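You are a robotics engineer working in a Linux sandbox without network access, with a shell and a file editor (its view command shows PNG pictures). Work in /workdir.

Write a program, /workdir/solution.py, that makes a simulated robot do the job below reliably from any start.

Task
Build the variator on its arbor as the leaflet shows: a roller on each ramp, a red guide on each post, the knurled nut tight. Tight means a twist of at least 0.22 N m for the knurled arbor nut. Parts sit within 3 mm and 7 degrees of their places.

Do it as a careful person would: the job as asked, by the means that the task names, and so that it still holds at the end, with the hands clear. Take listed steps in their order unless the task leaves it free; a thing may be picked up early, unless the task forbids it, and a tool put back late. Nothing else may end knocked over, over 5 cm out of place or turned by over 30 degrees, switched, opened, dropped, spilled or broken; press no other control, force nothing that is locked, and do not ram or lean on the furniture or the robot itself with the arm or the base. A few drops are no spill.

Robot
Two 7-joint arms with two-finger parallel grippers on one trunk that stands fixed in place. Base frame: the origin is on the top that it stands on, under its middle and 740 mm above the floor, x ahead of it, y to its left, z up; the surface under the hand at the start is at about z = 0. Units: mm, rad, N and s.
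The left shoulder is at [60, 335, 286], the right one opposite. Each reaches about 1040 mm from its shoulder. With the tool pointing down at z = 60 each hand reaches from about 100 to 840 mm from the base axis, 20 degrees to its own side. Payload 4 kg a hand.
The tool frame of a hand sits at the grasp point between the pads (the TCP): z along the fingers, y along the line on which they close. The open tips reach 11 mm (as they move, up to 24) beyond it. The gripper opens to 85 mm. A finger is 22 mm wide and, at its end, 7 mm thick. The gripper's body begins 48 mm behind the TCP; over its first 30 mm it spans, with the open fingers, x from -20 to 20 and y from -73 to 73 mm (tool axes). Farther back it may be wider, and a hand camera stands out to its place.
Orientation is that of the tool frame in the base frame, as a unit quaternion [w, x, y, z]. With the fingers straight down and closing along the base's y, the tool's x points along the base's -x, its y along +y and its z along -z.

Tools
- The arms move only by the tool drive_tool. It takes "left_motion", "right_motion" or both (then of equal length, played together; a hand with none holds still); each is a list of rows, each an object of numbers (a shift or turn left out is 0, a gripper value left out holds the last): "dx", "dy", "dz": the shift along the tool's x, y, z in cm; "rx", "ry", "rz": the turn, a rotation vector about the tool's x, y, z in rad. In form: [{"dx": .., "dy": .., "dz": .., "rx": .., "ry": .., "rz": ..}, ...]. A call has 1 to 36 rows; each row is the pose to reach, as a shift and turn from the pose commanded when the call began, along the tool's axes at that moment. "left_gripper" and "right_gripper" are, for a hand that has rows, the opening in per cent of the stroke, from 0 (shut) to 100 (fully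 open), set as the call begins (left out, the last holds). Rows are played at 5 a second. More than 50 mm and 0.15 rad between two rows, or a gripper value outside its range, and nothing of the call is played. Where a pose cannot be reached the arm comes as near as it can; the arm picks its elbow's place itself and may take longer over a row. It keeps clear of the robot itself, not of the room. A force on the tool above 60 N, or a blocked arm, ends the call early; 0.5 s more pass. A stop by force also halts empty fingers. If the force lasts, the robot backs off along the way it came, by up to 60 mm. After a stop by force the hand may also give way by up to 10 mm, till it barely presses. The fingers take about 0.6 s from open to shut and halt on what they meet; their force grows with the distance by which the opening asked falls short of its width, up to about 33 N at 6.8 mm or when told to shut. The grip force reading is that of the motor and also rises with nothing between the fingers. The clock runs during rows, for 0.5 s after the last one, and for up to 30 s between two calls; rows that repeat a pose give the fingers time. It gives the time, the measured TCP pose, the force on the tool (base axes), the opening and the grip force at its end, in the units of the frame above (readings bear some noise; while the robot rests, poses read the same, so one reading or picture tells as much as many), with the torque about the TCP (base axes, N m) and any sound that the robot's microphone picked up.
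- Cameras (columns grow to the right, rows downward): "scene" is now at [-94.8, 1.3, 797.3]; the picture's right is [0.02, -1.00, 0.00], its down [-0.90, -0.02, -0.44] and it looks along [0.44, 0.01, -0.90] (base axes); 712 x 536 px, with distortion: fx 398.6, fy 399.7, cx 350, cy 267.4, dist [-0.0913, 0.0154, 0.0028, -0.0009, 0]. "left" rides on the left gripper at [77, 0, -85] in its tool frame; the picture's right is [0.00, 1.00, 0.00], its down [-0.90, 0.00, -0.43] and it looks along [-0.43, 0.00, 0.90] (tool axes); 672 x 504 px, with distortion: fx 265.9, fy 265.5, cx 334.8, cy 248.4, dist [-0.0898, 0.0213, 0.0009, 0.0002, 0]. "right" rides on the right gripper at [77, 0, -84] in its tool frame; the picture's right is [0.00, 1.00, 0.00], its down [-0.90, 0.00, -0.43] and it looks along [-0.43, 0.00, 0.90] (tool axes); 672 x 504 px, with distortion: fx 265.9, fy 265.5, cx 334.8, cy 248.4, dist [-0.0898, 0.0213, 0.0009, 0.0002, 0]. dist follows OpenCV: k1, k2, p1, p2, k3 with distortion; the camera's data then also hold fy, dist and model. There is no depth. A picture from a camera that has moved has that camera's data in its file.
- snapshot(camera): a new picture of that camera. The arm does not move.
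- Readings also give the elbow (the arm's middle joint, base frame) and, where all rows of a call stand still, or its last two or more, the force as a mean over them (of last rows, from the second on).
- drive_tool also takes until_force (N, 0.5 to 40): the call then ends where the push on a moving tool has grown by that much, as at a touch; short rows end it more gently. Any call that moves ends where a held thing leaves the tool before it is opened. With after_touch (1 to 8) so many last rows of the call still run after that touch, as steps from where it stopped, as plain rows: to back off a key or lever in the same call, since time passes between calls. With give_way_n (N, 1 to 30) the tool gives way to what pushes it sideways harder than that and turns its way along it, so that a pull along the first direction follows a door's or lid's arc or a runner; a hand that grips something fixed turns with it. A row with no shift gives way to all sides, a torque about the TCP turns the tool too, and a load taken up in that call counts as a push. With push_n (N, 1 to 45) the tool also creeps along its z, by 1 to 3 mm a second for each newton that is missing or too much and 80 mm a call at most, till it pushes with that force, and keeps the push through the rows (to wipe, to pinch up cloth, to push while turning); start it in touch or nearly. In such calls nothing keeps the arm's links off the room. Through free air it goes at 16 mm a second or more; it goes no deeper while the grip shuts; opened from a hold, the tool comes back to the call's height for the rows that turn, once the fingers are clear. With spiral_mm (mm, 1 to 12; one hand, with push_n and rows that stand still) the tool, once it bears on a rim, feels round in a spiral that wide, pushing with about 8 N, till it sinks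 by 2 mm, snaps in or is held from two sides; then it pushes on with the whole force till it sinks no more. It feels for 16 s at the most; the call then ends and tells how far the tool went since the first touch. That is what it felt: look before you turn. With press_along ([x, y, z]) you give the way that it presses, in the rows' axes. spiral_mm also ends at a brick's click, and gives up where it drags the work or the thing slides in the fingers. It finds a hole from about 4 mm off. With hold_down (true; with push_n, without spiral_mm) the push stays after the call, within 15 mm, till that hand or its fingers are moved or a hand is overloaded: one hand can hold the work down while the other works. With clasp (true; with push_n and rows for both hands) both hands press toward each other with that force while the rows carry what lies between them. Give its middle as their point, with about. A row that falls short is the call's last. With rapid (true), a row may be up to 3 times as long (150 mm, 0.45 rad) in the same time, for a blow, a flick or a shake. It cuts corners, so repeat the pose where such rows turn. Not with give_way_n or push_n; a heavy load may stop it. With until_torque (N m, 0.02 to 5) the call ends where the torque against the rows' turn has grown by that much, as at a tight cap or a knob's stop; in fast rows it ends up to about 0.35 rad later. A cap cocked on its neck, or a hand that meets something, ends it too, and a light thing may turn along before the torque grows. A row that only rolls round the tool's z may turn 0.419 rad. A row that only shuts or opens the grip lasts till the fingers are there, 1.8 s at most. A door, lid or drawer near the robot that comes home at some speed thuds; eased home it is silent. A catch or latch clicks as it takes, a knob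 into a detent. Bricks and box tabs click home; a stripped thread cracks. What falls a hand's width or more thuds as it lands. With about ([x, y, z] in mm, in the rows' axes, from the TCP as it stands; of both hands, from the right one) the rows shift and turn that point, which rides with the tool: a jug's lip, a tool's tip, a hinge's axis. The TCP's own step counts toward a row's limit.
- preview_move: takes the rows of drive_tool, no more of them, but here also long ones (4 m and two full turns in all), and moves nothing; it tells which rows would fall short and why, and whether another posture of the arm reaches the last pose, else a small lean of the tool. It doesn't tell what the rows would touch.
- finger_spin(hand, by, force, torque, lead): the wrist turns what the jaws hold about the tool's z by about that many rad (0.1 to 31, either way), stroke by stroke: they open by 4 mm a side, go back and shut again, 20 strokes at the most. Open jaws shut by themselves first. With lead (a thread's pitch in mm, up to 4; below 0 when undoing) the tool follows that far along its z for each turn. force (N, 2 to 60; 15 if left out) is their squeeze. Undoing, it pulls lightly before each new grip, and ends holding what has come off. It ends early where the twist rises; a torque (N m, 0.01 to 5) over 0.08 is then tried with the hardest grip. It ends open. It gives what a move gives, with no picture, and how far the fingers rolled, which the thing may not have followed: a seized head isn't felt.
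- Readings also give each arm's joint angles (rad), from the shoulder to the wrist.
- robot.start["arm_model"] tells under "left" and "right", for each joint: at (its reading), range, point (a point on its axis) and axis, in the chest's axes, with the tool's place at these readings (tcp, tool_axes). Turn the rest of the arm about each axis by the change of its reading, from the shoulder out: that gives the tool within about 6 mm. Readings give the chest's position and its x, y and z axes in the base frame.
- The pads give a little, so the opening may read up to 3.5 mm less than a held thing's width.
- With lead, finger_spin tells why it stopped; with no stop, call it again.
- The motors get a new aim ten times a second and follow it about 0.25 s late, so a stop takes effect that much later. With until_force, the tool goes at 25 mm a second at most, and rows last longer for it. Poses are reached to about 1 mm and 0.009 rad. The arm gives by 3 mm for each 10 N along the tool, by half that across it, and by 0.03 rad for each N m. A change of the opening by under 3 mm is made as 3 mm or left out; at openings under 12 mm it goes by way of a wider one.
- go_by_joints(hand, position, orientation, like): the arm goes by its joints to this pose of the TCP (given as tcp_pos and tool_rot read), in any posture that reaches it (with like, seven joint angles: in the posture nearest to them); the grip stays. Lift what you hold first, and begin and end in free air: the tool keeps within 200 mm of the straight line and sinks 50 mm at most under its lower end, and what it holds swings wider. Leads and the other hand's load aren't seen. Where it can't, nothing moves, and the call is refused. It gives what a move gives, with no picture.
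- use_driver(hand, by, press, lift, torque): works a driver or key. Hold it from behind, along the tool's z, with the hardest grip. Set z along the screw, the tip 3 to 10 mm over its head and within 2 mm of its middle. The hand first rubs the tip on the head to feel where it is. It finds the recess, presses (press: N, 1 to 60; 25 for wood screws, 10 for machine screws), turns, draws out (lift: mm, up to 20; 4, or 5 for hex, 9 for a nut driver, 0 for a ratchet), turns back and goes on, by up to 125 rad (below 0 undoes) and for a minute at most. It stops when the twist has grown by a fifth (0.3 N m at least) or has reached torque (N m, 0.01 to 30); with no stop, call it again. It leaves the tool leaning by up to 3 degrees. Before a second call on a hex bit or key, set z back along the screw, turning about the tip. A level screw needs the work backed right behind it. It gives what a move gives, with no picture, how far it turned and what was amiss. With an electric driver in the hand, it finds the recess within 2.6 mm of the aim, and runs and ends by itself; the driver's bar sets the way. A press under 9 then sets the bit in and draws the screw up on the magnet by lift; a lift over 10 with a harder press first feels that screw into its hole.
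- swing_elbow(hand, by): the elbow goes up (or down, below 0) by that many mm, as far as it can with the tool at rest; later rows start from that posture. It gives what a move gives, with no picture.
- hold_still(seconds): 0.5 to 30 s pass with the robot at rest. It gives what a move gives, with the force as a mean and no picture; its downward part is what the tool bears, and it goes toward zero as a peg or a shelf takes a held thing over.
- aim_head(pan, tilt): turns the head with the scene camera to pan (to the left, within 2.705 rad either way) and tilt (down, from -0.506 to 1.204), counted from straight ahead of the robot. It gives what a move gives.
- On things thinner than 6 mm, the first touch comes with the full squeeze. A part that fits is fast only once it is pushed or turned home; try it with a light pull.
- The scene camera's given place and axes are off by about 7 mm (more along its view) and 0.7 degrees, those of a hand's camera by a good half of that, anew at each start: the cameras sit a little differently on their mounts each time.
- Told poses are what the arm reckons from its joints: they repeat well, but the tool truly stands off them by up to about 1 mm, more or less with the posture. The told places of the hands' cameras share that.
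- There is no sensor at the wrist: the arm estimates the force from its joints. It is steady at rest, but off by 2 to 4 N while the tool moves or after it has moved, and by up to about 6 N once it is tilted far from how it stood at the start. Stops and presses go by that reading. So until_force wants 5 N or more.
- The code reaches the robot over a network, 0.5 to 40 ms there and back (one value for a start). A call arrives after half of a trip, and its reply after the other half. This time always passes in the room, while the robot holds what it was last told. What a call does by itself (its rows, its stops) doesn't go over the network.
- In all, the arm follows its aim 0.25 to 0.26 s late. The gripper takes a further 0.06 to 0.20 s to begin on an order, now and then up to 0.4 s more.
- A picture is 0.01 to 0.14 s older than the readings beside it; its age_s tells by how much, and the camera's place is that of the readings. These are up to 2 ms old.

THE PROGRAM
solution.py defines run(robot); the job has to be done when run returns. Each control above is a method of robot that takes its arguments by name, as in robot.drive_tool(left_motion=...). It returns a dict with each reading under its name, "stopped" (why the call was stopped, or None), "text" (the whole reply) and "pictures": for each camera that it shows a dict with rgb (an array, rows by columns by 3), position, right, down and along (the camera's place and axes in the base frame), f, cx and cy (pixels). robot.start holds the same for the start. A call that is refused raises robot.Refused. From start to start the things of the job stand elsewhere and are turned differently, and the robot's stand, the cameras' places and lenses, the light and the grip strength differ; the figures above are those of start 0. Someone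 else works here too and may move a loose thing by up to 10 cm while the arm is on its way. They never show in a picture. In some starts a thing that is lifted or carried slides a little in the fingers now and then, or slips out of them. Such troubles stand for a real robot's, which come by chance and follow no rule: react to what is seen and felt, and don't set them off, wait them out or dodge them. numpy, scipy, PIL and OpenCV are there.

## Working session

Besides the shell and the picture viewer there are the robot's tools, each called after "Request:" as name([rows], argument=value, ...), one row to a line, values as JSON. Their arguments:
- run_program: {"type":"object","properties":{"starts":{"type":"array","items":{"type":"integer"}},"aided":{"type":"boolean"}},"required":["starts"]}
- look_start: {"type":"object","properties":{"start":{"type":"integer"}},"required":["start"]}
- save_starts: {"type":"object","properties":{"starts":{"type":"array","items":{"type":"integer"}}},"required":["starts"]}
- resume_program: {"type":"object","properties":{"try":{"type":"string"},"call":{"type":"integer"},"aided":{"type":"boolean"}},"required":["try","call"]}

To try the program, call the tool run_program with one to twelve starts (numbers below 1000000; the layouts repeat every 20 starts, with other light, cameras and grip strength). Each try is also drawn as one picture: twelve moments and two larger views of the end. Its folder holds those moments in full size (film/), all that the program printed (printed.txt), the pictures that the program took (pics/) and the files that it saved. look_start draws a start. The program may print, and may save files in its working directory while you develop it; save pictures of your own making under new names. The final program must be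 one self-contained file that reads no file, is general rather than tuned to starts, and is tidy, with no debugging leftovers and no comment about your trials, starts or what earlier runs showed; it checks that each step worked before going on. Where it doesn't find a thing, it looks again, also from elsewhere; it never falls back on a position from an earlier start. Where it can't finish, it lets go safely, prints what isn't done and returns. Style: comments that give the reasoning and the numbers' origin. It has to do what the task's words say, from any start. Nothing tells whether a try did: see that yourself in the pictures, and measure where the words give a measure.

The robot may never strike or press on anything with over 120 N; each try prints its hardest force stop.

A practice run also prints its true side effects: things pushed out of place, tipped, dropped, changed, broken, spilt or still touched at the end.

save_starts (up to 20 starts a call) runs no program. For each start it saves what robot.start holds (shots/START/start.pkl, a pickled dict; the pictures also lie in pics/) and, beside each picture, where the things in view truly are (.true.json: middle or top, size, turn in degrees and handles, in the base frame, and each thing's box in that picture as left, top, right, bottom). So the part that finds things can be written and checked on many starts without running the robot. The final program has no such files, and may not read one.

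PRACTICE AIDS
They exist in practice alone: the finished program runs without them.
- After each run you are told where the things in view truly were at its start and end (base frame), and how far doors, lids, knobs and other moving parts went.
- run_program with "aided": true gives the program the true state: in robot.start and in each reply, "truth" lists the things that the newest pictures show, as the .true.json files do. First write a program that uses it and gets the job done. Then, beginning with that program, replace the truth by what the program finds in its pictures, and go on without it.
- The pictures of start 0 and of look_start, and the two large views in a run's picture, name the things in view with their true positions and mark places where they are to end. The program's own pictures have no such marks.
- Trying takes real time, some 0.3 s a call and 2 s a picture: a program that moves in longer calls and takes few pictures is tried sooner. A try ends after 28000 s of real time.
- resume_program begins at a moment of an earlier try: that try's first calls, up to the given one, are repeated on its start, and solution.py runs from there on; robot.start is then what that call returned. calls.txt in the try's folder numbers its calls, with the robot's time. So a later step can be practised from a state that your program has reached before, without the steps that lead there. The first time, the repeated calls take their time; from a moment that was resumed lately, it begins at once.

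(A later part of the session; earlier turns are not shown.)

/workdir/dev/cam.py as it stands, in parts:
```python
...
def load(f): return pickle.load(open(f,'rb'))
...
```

```bash
cd /workdir && cat src/60_finding.py dev/lib.py dev/rec.py; cat /tmp/t5.py; cat dev/p_survey.py
```

```text
# ---------------------------------------------------------------- finding parts

SEEN = 0.27     # true parts match by 0.35 to 0.8, other things by under 0.2


def identify(bench, part, poses, views, reach, rise):
    """The best pose of a part in the views, near one of poses: up to reach beside, rise above or below.

    Gives (match, pose)."""
    kind, others = part.kind, bench.solids(part)
    spot = poses[0][:3, 3]
    pixel = min(np.linalg.norm(view.eye - spot) / view.focal[0] for view in views)      # in mm
    step = max(2 * pixel, reach / 8)
    offsets = grid(steps(reach, step), steps(reach, step), steps(rise, 1.5 * step))
    around = spot + grid(*[steps(1, 0.5)] * 3) * (kind.radius + reach)
    blocking = [(shape, T) for shape, T in others if any(
        shape.hides(apply(inverse(T), around), apply(inverse(T), view.eye), 5).any() for view in views)]
    best = 0.0, None
    for _, T in search(kind.shape, poses, offsets, views, round(0.6 * step / pixel, 1), blocking)[:6]:
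        T = search(kind.shape, [T], grid(*[steps(step, step / 2)] * 3), views, 0.8, blocking)[0][1]
        T = fit(kind.shape, T, views, (2, 2, 2, 0.1, 0.1, 0.1), 3.0, blocking)
        score = match(kind.shape, T, views, blocking)
        # A part seldom leans, so it is taken to lie flat unless that fits clearly worse.
        up = min((T[:3, :3] @ rest[2, :3] for rest in kind.rests), key=slant)
        if kind.round and slant(T[:3, 2]) > 2.5:
            up = -T[:3, 2]
        elif kind.round and abs(T[2, 2]) < 0.3:
            up = unit(UP - T[:3, 2] * T[2, 2])
        if slant(up) < 0.3:
            flat = pose(T[:3, 3], pose(turn=unit(np.cross(up, UP)) * slant(up))[:3, :3] @ T[:3, :3])
            flat = fit(kind.shape, flat, views, (2, 2, 2, 0, 0, 0.1), 2.0, blocking)
            flat_score = match(kind.shape, flat, views, blocking)
            if flat_score > 0.95 * score:
                score, T = max(score, flat_score) + 0.01, flat
        # It can neither sink into other things nor float higher than the 8 mm of a peg.
        if score > best[0] and -2.5 < bench.room(apply(T, kind.cloud), bench.floors + others) < 10.5:
            best = score, kind.tidy(T)
    return best


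class Survey:
    """Views from above, laid together as maps of the bench: of clutter, of red and of yellow."""

    CELL = 3.0

    def __init__(self, bench, views):
        self.bench, self.views = bench, views
        xs, ys = np.arange(0, 800, self.CELL), steps(720, self.CELL)
        self.ground = grid(xs, ys, [0]).reshape(len(xs), len(ys), 3)
        self.ground[..., 2] = bench.floor(self.ground)
        points = self.ground + 10 * UP                  # about the height of a small part's middle
        self.maps = {name: np.zeros(points.shape[:2]) for name in (None, "red", "yellow")}
        weights, self.cover = np.full(points.shape[:2], 1e-3), np.zeros(points.shape[:2])
        for view in views:
            pixels, distance = view.project(points), np.linalg.norm(points - view.eye, axis=2)
            seen = view.within(pixels) & (distance < 620)
            seen[seen] = view.sees(points[seen], bench.screens)
            seen = cv2.erode(seen.astype(np.uint8), np.ones((3, 3)))
            # Near views count most: they are sharper and look down more steeply.
            weight = seen * (300 / distance) ** 4
            weights += weight
            self.cover += seen
            for name, total in self.maps.items():
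                total += weight * sample(view.layer("colour", name) if name else view.layer("clutter"), pixels)
        for total in self.maps.values():
            total /= weights

    def sightings(self, part):
        """Where the views may show this part, apart from the known ones: (match, pose), best first."""
        kind, bench = part.kind, self.bench
        level = cv2.GaussianBlur(self.maps[kind.colour], (0, 0), 0.45 * kind.radius / self.CELL)
        peaks = (level == maximum_filter(level, 5)) & (level > 0.07) & (self.cover >= 2)
        spots = self.ground[peaks][np.argsort(-level[peaks])]
        for other in bench.parts:
            if other is not part and other.pose is not None and (not other.fitted or other.kind is kind):
                spots = spots[np.hypot(*(spots - other.pose[:3, 3]).T[:2]) > other.kind.radius]
        found = []
        for spot in spots[:4 if kind.radius > 30 else 10]:
            around = spot + grid(steps(12, 12), steps(12, 12), [12])
            views = [view for view in self.views if view.sees(around, bench.screens).mean() > 0.7]
            views = sorted(views, key=lambda view: np.linalg.norm(view.eye - spot))[:4]
            if len(views) >= 2:
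                # At the board's edge it may lie on the table or the board; on that, also on a peg.
                spot[2] = 10 if spot[2] < 20 else spot[2] + 5
                poses = [kind.lying(turn, spot) for turn in kind.turns(kind.round and not kind.colour)]
                score, T = identify(bench, part, poses, views, 9 if kind.colour else 18, 11)
                if score > 0.6 * SEEN:
                    found.append((score, T))
        return sorted(found, key=lambda r: -r[0])

    def free_spots(self):
        """Bare level places on the table or the board, within good reach, to set a part down."""
        size = np.ones((23, 23))                        # 69 mm: a small part and the fingers round it
        height = self.ground[..., 2]
        bare = (cv2.dilate(height, size) == cv2.erode(height, size)) & (height < 20) & (self.cover >= 2)
        clutter = cv2.dilate(self.maps[None], size) + np.where(bare, 0, 9)
        order = np.argsort(clutter[::6, ::6].ravel())[:(clutter[::6, ::6] < 0.16).sum()]
        return self.ground[::6, ::6].reshape(-1, 3)[order]


# Bearings from an arm's foot (toward its own side) and distances of the views from above.
SURVEY_ROUNDS = [[(-1.2, 300), (-0.72, 430), (-0.35, 300), (0.05, 430), (0.55, 320)],
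                 [(-1.35, 360), (-0.95, 500), (-0.55, 350), (-0.2, 560), (0.15, 320), (0.45, 560), (1.0, 380)]]


class Finder:
    """Looks for parts: first where they are thought to be, then round there, then everywhere."""

    def __init__(self, bench):
        self.bench = bench
        self.survey = None
        self.rounds = 0

    def overview(self, arm):
        views = []
        for bearing, distance in SURVEY_ROUNDS[self.rounds % 2]:
            point = apply(pose(arm.shoulder * (1, 1, 0), (0, 0, arm.side * bearing)), (distance, 0, 220))
            try:
                self.bench.travel(arm, arm.facing(point), 85)
            except Miss:
                continue
            views.append(arm.look())
        return views

    def take_stock(self, views):
        """Find all loose parts anew. The plainest kinds go first, and so rule out their places."""
        self.survey, self.rounds = Survey(self.bench, views), self.rounds + 1
        for part in self.bench.parts:
            part.pose = part.pose if part.fitted else None
        for kind in (PULLEY, PLATE, GUIDE, SPACER, ROLLER, WASHER, NUT, BOSS):
            missing = [part for part in self.bench.of(kind) if not part.fitted]
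            for score, T in self.survey.sightings(missing[0]) if missing else ():
                known = [part.pose for part in self.bench.of(kind) if part.pose is not None]
                if missing and score > SEEN and all(apart(T, other) > kind.radius for other in known):
                    missing.pop().pose = T

    def close_ups(self, point, part, scale=1.0, avoid=None):
        """Three views of a point from different sides, by whichever arm gets there best."""
        bench, options = self.bench, []
        around, solids = point + grid(*[steps(8, 8)] * 2, [4]), bench.solids(part)
        for arm, roll, lean, far in product(bench.arms, steps(2.1, 0.7), ((0, 0), (0, 0.35), (0, 0.7), (0, -0.3)),
                                            (65, 95, 130)):
            T = arm.facing(point, roll, lean)
            poses = np.array([T @ shift(-x * scale, -y * scale, -far * scale) for x, y in ((25, 55), (75, 0), (25, -55))])
            cost = (arm.strain(poses).max() + (arm is not bench.active) + far / 40 + 1.5 * abs(lean[1])
                    + 0.15 * abs(roll - arm.polar(arm.aim)[5]) + min(arm.strain(T[None])[0], 1.5))
            if avoid is not None:
                cost += 3 * max(0, 1.3 - differ(avoid, T)[1])
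            if cost < np.inf:
                options.append((cost, arm, poses))
        rated = []
        for cost, arm, poses in sorted(options, key=lambda option: option[0]):
            if len(rated) < 12 and all(bench.freedom(arm, T, 85) > 14 for T in poses):
                hidden = np.mean([np.any([shape.hides(apply(inverse(S), around), apply(inverse(S) @ T, CAMERA), -1)
                                          for shape, S in solids], axis=0) for T in poses])
                rated.append((cost + 4 * hidden, arm, poses))
        for _, arm, poses in sorted(rated, key=lambda option: option[0])[:4]:
            views = []
            try:
                for T in sorted((poses, poses[::-1]), key=lambda order: apart(order[0], arm.aim))[0]:
                    bench.travel(arm, T, 85)
                    views.append(arm.look())
                return views
            except Miss:
                continue
        raise Miss(f"no view of the {part.kind.name}")

    def confirm(self, part, T):
        """Look closely for a part near a pose; note where it is, and tell whether it was there."""
        kind, middle = part.kind, apply(T, part.kind.middle)
        views = self.close_ups(middle, part)
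        for thorough in (False, True):
            poses = [T] + [pose(middle) @ turn @ pose(-kind.middle) for turn in kind.turns(thorough)]
            score, found = identify(self.bench, part, poses, views, 14 if thorough else 6, 8 if thorough else 4)
            if score > (SEEN if thorough else 1.6 * SEEN):
                part.pose, part.match = found, score
                return True
        return False

    def locate(self, part):
        """Make sure of a part's pose, wherever it has got to."""
        last = part.pose
        if last is not None:
            if self.confirm(part, last):
                return
            print(f"The {part.kind.name} is not where it was; looking round there.")
            part.pose = None
            nearby = Survey(self.bench, self.close_ups(last[:3, 3], part, 2.2))
            if any(self.confirm(part, T) for _, T in nearby.sightings(part)[:2]):
                return
        print(f"Looking for the {part.kind.name} all over the bench.")
        arms = sorted(self.bench.arms, key=lambda arm: arm is not self.bench.active)
        self.take_stock([view for arm in arms for view in self.overview(arm)])
        part.pose = None
        if not any(self.confirm(part, T) for _, T in self.survey.sightings(part)[:4]):
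            raise Miss(f"the {part.kind.name} was not found")
import sys,glob,pickle,json; sys.path.insert(0,'/workdir/dev')
import cam
exec(compile(''.join(open(f).read() for f in sorted(glob.glob('/workdir/src/*.py'))),'src','exec'))
np.set_printoptions(precision=2,suppress=True,linewidth=200)
def records(run):
    out=[]
    with open(f'{run}/rec.pkl','rb') as f:
        while True:
            try: out.append(pickle.load(f))
            except EOFError: return out
def unpack(p): return {**p,'rgb':cv2.imdecode(p['rgb'],cv2.IMREAD_COLOR)}
def asdict(v): return dict(position=v.eye,right=v.pose[:3,0],down=v.pose[:3,1],along=v.pose[:3,2],f=v.focal[0],fy=v.focal[1],cx=v.middle[0],cy=v.middle[1],dist=v.lens,rgb=v.rgb)
def overlay(things,v,c,half,n=360,others=()):
    q=cam.aim(asdict(v),c,half,n);im=q['rgb']
    for shape,T in things:
        pts=visible_edges(shape,T,v,others)[0]
        if len(pts):
            for u in cam.proj(q,pts): cv2.circle(im,tuple(int(round(a*16)) for a in u),12,(0,255,0),-1,cv2.LINE_AA,4)
    return im
def full(things,v):
    im=v.rgb.copy()
    for shape,T in things:
        for u in visible_edges(shape,T,v)[1]: im[int(round(u[1])),int(round(u[0]))]=(0,255,0)
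    return im
def truth0(s): return json.load(open(f'/workdir/shots/{s%20}/pics/000_scene.true.json'))['things']
class End(BaseException): pass
class Replay:
    class Refused(Exception): pass
    def __init__(s,run,stop=None):
        s.R=records(run); s.n=0; s.stop=stop; s.start=s._get(0)
    def _get(s,i):
        r=dict(s.R[i][2])
        if r.get('pictures'): r['pictures']={c:unpack(p) for c,p in r['pictures'].items()}
        return r
    def __getattr__(s,name):
        def call(**kw):
            if name=='preview_move' and (s.n+1>=len(s.R) or s.R[s.n+1][0]!=name): return {}
            s.n+=1
            while s.n<len(s.R) and s.R[s.n][0]=='preview_move' and name!='preview_move': s.n+=1
            if s.n>=len(s.R) or s.n==s.stop: raise End()
            if s.R[s.n][0]!=name: print('DIVERGED at',s.n,name,s.R[s.n][0]); raise End()
            if 'refused' in s.R[s.n][2]: raise s.Refused(s.R[s.n][2]['refused'])
            return s._get(s.n)
        return call
def views_of(run,fixes=None):
    """{call number: View}"""
    R=records(run);out={};last=R[0][2]
    if fixes is None:
        st=pickle.load(open(f'{run}/state.pkl','rb'));fixes={h:st[h][0] for h in('left','right') if h in st}
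    for n,(name,kw,r) in enumerate(R):
        if 'time_s' in r and 'left_tcp_pos' in r: last=r
        if name=='snapshot':
            c=kw['camera'];hand=[]
            if c!='scene':
                w,*q=last[c+'_tool_rot'];hand=[(fingers(int(round(last[c+'_width']))),pose(last[c+'_tcp_pos'],Rotation.from_quat([*q,w]).as_matrix()))]
            out[n]=View(unpack(r['pictures'][c]),fixes.get(c,np.eye(4)),hand);out[n].cam=c
    return out
def survey_of(run):
    """bench, survey views, calibration views, truth"""
    V=views_of(run);st=pickle.load(open(run+'/state.pkl','rb'));rp=Replay(run)
    b=Bench(rp);A=st['right'][1]
    b.arbor=b.board=A;b.leaflet=A@st['leaflet']@shift(z=4)
    sv=[v for h in('left','right') for n,v in V.items() if st[h][3]<n<=st[h][4]]
    cv=[v for h in('left','right') for n,v in V.items() if st[h][2]<n<=st[h][3]]
    return b,sv,cv,truth0(int(run.split('start')[1]))
# ---- development only: records every call for replay
import pickle as _pk, time as _tm, traceback as _tb
np.set_printoptions(precision=2,suppress=True,linewidth=200)
class _Rec:
    def __init__(s,robot):
        s._r=robot; s.start=robot.start; s.Refused=robot.Refused; s.f=open('rec.pkl','wb'); s.n=0; s.last=robot.start; s.truth={}
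        s._put('start',{},robot.start)
    def _put(s,name,kw,r):
        r=dict(r)
        if r.get('pictures'):
            r['pictures']={c:{**p,'rgb':cv2.imencode('.png',np.ascontiguousarray(p['rgb']),[cv2.IMWRITE_PNG_COMPRESSION,1])[1]} for c,p in r['pictures'].items()}
        _pk.dump((name,kw,r),s.f); s.f.flush()
    def __getattr__(s,name):
        def call(**kw):
            try: r=getattr(s._r,name)(**kw)
            except s.Refused as e:
                s._put(name,kw,{'refused':str(e)}); s.n+=1; _log('REFUSED',name,str(e)[:200]); raise
            s._put(name,kw,r); s.n+=1
            if 'time_s' in r: s.last=r
            if r.get('stopped'): _log('   stop:',name,str(r['stopped'])[:160])
            return r
        return call
_lf=None; _R=None
def _log(*a):
    global _lf
    if _lf is None: _lf=open('log.txt','w')
    print(f'[{_R.n if _R else 0} {_R.last["time_s"] if _R else 0:.0f}s]',*a,file=_lf,flush=True)
exec(open('/workdir/dev/lib.py').read())
import time,glob
for run in sorted(glob.glob('runs/00[89]*'))[int(sys.argv[1])::2]:
    b,sv,cv,T=survey_of(run);t=time.time();F=Finder(b);F.take_stock(sv);o=[]
    for p in b.parts:
        key=p.kind.name.split()[-1]
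        if p.pose is None: o.append(key+' MISSING');continue
        c=apply(p.pose,p.kind.middle);x=min([x for x in T if key in x['name']],key=lambda x:np.linalg.norm(c-x['centre']));e=np.linalg.norm(c-x['centre']);ti=np.degrees(slant(p.pose[:3,2]))
        if e>1.8 or abs(ti-x['tilt'])>4: o.append(f"{key} e{e:.1f} t{ti:.0f}/{x['tilt']}")
    print(run,'%.0fs'%(time.time()-t),o,len(F.survey.free_spots()))
SURVEY=[(-1.2,300),(-0.72,430),(-0.35,300),(0.05,430),(0.55,320)]
def run(robot):
    global _R
    robot=_R=_Rec(robot)
    arms=[Arm(robot,n) for n in ('left','right')]
    bench=Bench(arms)
    view=View(robot.start['pictures']['scene'])
    A=find_arbor(view);L=find_leaflet(view,A)
    def settle(A):
        bench.arbor=A;bench.floors=[(TABLE,np.eye(4)),(BOARD,A)];bench.fixtures=[(ARBOR,A),(CLEATS,A),(LEAFLET,A@L)]
    settle(A)
    state={}
    bench.park(arms[1])
    for arm in arms:
        n0=robot.n
        calibrate(bench,arm);settle(arm.arbor)
        _log(arm.name,'fix',arm.fix[:3,3],rotvec(arm.fix)*100,'arbor',arm.arbor[:3,3],heading(arm.arbor[:3,0])*100)
        n1=robot.n
        for az,r in SURVEY:
            try:
                bench.travel(arm,arm.facing(np.r_[arm.shoulder[:2]+r*np.array([np.cos(az),arm.side*np.sin(az)]),220]))
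                arm.look()
            except Miss as e: _log('miss',az,r,e)
        state[arm.name]=(arm.fix,arm.arbor,n0,n1,robot.n)
        bench.park(arm)
    state['leaflet']=L
    _pk.dump(state,open('state.pkl','wb'))
    print(open('log.txt').read())
```

View /workdir/start0/pics/000_scene.png

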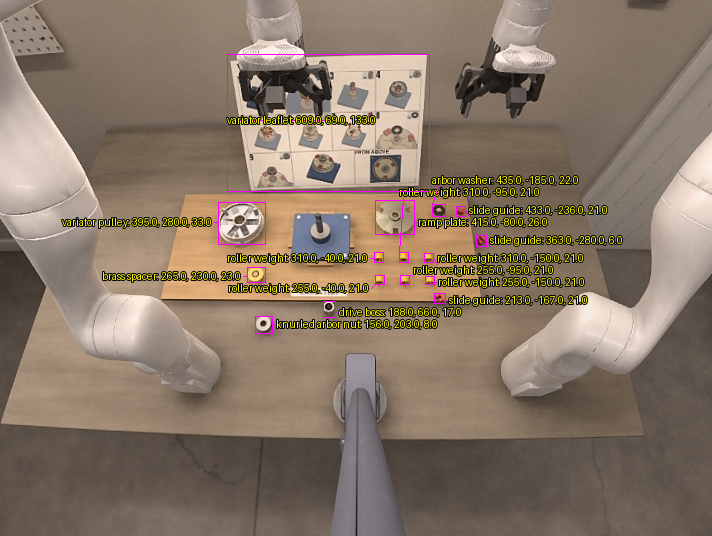

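```bash
cd /workdir && ls pics | head -100; ls runs; python - <<'E'
import json
for t in json.load(open('shots/0/pics/000_scene.true.json'))['things']: print(t)
print(json.load(open('shots/0/pics/000_scene.true.json')).keys())
E
cat dev/cam.py
```

```text
a.png
b.png
m0.png
m1.png
m2.png
m3.png
002_start0
003_start0
004_start0
004_start1
005_start9
006_start9
007_start2
007_start9
008_start2
009_start15
009_start24
009_start29
009_start30
009_start31
009_start32
009_start37
{'name': 'brass spacer', 'centre': [265.0, 230.0, 23.0], 'size': [36.0, 36.0, 5.0], 'yaw': -90.0, 'tilt': 0, 'foot_top_z': [20.0, 25.0], 'box': [247, 267, 265, 282]}
{'name': 'drive boss', 'centre': [188.0, 66.0, 17.0], 'size': [24.0, 24.0, 33.0], 'yaw': 124.0, 'tilt': 0, 'foot_top_z': [0.0, 33.0], 'box': [323, 301, 335, 317]}
{'name': 'variator pulley', 'centre': [395.0, 280.0, 33.0], 'size': [108.0, 106.0, 41.0], 'yaw': -90.0, 'tilt': 0, 'foot_top_z': [12.0, 53.0], 'box': [218, 202, 265, 244]}
{'name': 'roller weight', 'centre': [255.0, -40.0, 21.0], 'size': [18.0, 18.0, 14.0], 'yaw': -90.0, 'tilt': 90, 'foot_top_z': [12.0, 30.0], 'box': [375, 275, 384, 284]}
{'name': 'roller weight', 'centre': [255.0, -95.0, 21.0], 'size': [18.0, 18.0, 14.0], 'yaw': -90.0, 'tilt': 90, 'foot_top_z': [12.0, 30.0], 'box': [400, 275, 409, 284]}
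{'name': 'roller weight', 'centre': [255.0, -150.0, 21.0], 'size': [18.0, 18.0, 14.0], 'yaw': -90.0, 'tilt': 90, 'foot_top_z': [12.0, 30.0], 'box': [425, 276, 434, 284]}
{'name': 'roller weight', 'centre': [310.0, -40.0, 21.0], 'size': [18.0, 18.0, 14.0], 'yaw': -90.0, 'tilt': 90, 'foot_top_z': [12.0, 30.0], 'box': [374, 252, 383, 262]}
{'name': 'roller weight', 'centre': [310.0, -95.0, 21.0], 'size': [18.0, 18.0, 14.0], 'yaw': -90.0, 'tilt': 90, 'foot_top_z': [12.0, 30.0], 'box': [399, 252, 408, 262]}
{'name': 'roller weight', 'centre': [310.0, -150.0, 21.0], 'size': [18.0, 18.0, 14.0], 'yaw': -90.0, 'tilt': 90, 'foot_top_z': [12.0, 30.0], 'box': [424, 253, 433, 262]}
{'name': 'ramp plate', 'centre': [415.0, -80.0, 26.0], 'size': [91.0, 90.0, 12.0], 'yaw': -90.0, 'tilt': 0, 'foot_top_z': [20.0, 32.0], 'box': [375, 200, 414, 234]}
{'name': 'slide guide', 'centre': [213.0, -167.0, 21.0], 'size': [12.0, 18.0, 17.0], 'yaw': 121.0, 'tilt': 0, 'foot_top_z': [12.0, 29.0], 'box': [434, 293, 445, 303]}
{'name': 'slide guide', 'centre': [363.0, -280.0, 6.0], 'size': [12.0, 18.0, 17.0], 'yaw': -138.0, 'tilt': 90, 'foot_top_z': [0.0, 12.0], 'box': [476, 235, 486, 246]}
{'name': 'slide guide', 'centre': [433.0, -236.0, 21.0], 'size': [12.0, 18.0, 17.0], 'yaw': -19.0, 'tilt': 0, 'foot_top_z': [12.0, 29.0], 'box': [456, 206, 465, 216]}
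{'name': 'arbor washer', 'centre': [435.0, -185.0, 22.0], 'size': [30.0, 30.0, 3.0], 'yaw': -90.0, 'tilt': 0, 'foot_top_z': [20.0, 23.0], 'box': [432, 204, 445, 216]}
{'name': 'knurled arbor nut', 'centre': [156.0, 203.0, 8.0], 'size': [34.0, 34.0, 15.0], 'yaw': 162.0, 'tilt': 0, 'foot_top_z': [0.0, 15.0], 'box': [255, 316, 272, 333]}
{'name': 'variator leaflet', 'centre': [609.0, 69.0, 133.0], 'size': [420.0, 193.0, 265.0], 'yaw': -88.0, 'tilt': 0, 'foot_top_z': [0.0, 265.0], 'box': [227, 54, 429, 191]}
dict_keys(['time_s', 'things'])
import numpy as np, cv2, pickle, json
def load(f): return pickle.load(open(f,'rb'))
def loadpic(png):
    p=json.load(open(png[:-4]+'.json'))
    for k in ('position','right','down','along','dist'): p[k]=np.array(p[k],float)
    p['rgb']=cv2.imread(png)[:,:,::-1].copy()
    return p
def K(p): return np.array([[p['f'],0,p['cx']],[0,p['fy'],p['cy']],[0,0,1]])
def proj(p,X):
    X=np.asarray(X,float); A=np.array([p['right'],p['down'],p['along']])
    c=(X-p['position'])@A.T
    x,y=c[...,0]/c[...,2],c[...,1]/c[...,2]
    k1,k2,p1,p2,k3=p['dist']; r2=x*x+y*y; d=1+k1*r2+k2*r2*r2+k3*r2**3
    return np.stack([p['f']*(x*d+2*p1*x*y+p2*(r2+2*x*x))+p['cx'],p['fy']*(y*d+p1*(r2+2*y*y)+2*p2*x*y)+p['cy']],-1)
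def ray(p,uv):
    uv=np.asarray(uv,float).reshape(-1,1,2)
    n=cv2.undistortPointsIter(uv,K(p),np.array(p['dist'],float),None,None,(3,50,1e-9))[:,0]
    A=np.array([p['right'],p['down'],p['along']])
    d=np.c_[n,np.ones(len(n))]@A
    return d/np.linalg.norm(d,axis=1)[:,None]
def onz(p,uv,z):
    d=ray(p,uv); return p['position']+d*((z-p['position'][2])/d[:,2])[:,None]
def tri(pairs):
    A=np.zeros((3,3));b=np.zeros(3)
    for p,uv in pairs:
        d=ray(p,uv)[0];M=np.eye(3)-np.outer(d,d);A+=M;b+=M@p['position']
    return np.linalg.solve(A,b)
def ortho(p,c,z,half,res=0.2):
    """top view: image up = +x, image right = -y"""
    n=int(2*half/res); g=(np.arange(n)-(n-1)/2)*res
    X=np.stack(np.broadcast_arrays(c[0]-g[:,None],c[1]-g[None,:],z+0*g[:,None]),-1)
    uv=proj(p,X).astype(np.float32)
    return cv2.remap(np.ascontiguousarray(p['rgb']),uv[...,0],uv[...,1],cv2.INTER_CUBIC)
def save(name,rgb): cv2.imwrite('/workdir/pics/'+name,np.ascontiguousarray(rgb[:,:,::-1]))
def tile(ims,nc):
    h=max(i.shape[0] for i in ims);w=max(i.shape[1] for i in ims)
    nr=(len(ims)+nc-1)//nc
    W=np.zeros((nr*h,nc*w,3),np.uint8)
    for k,i in enumerate(ims): W[k//nc*h:k//nc*h+i.shape[0],k%nc*w:k%nc*w+i.shape[1]]=i
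    return W
def aim(p,X,half,n=480):
    """virtual pinhole view centred on X, world z up; half = half width in mm at X"""
    X=np.asarray(X,float); d=X-p['position']; L=np.linalg.norm(d); d/=L
    r=p['right']-d*(p['right']@d); r/=np.linalg.norm(r); r=-r
    dn=np.cross(d,r)
    g=(np.arange(n)-(n-1)/2)*2*half/n
    P=X+g[None,:,None]*r+g[:,None,None]*dn
    uv=proj(p,P).astype(np.float32)
    im=cv2.remap(np.ascontiguousarray(p['rgb']),uv[...,0],uv[...,1],cv2.INTER_CUBIC)
    q=dict(position=p['position'],right=r,down=dn,along=d,f=L*n/2/half,fy=L*n/2/half,cx=(n-1)/2,cy=(n-1)/2,dist=np.zeros(5),rgb=im)
    return q
```

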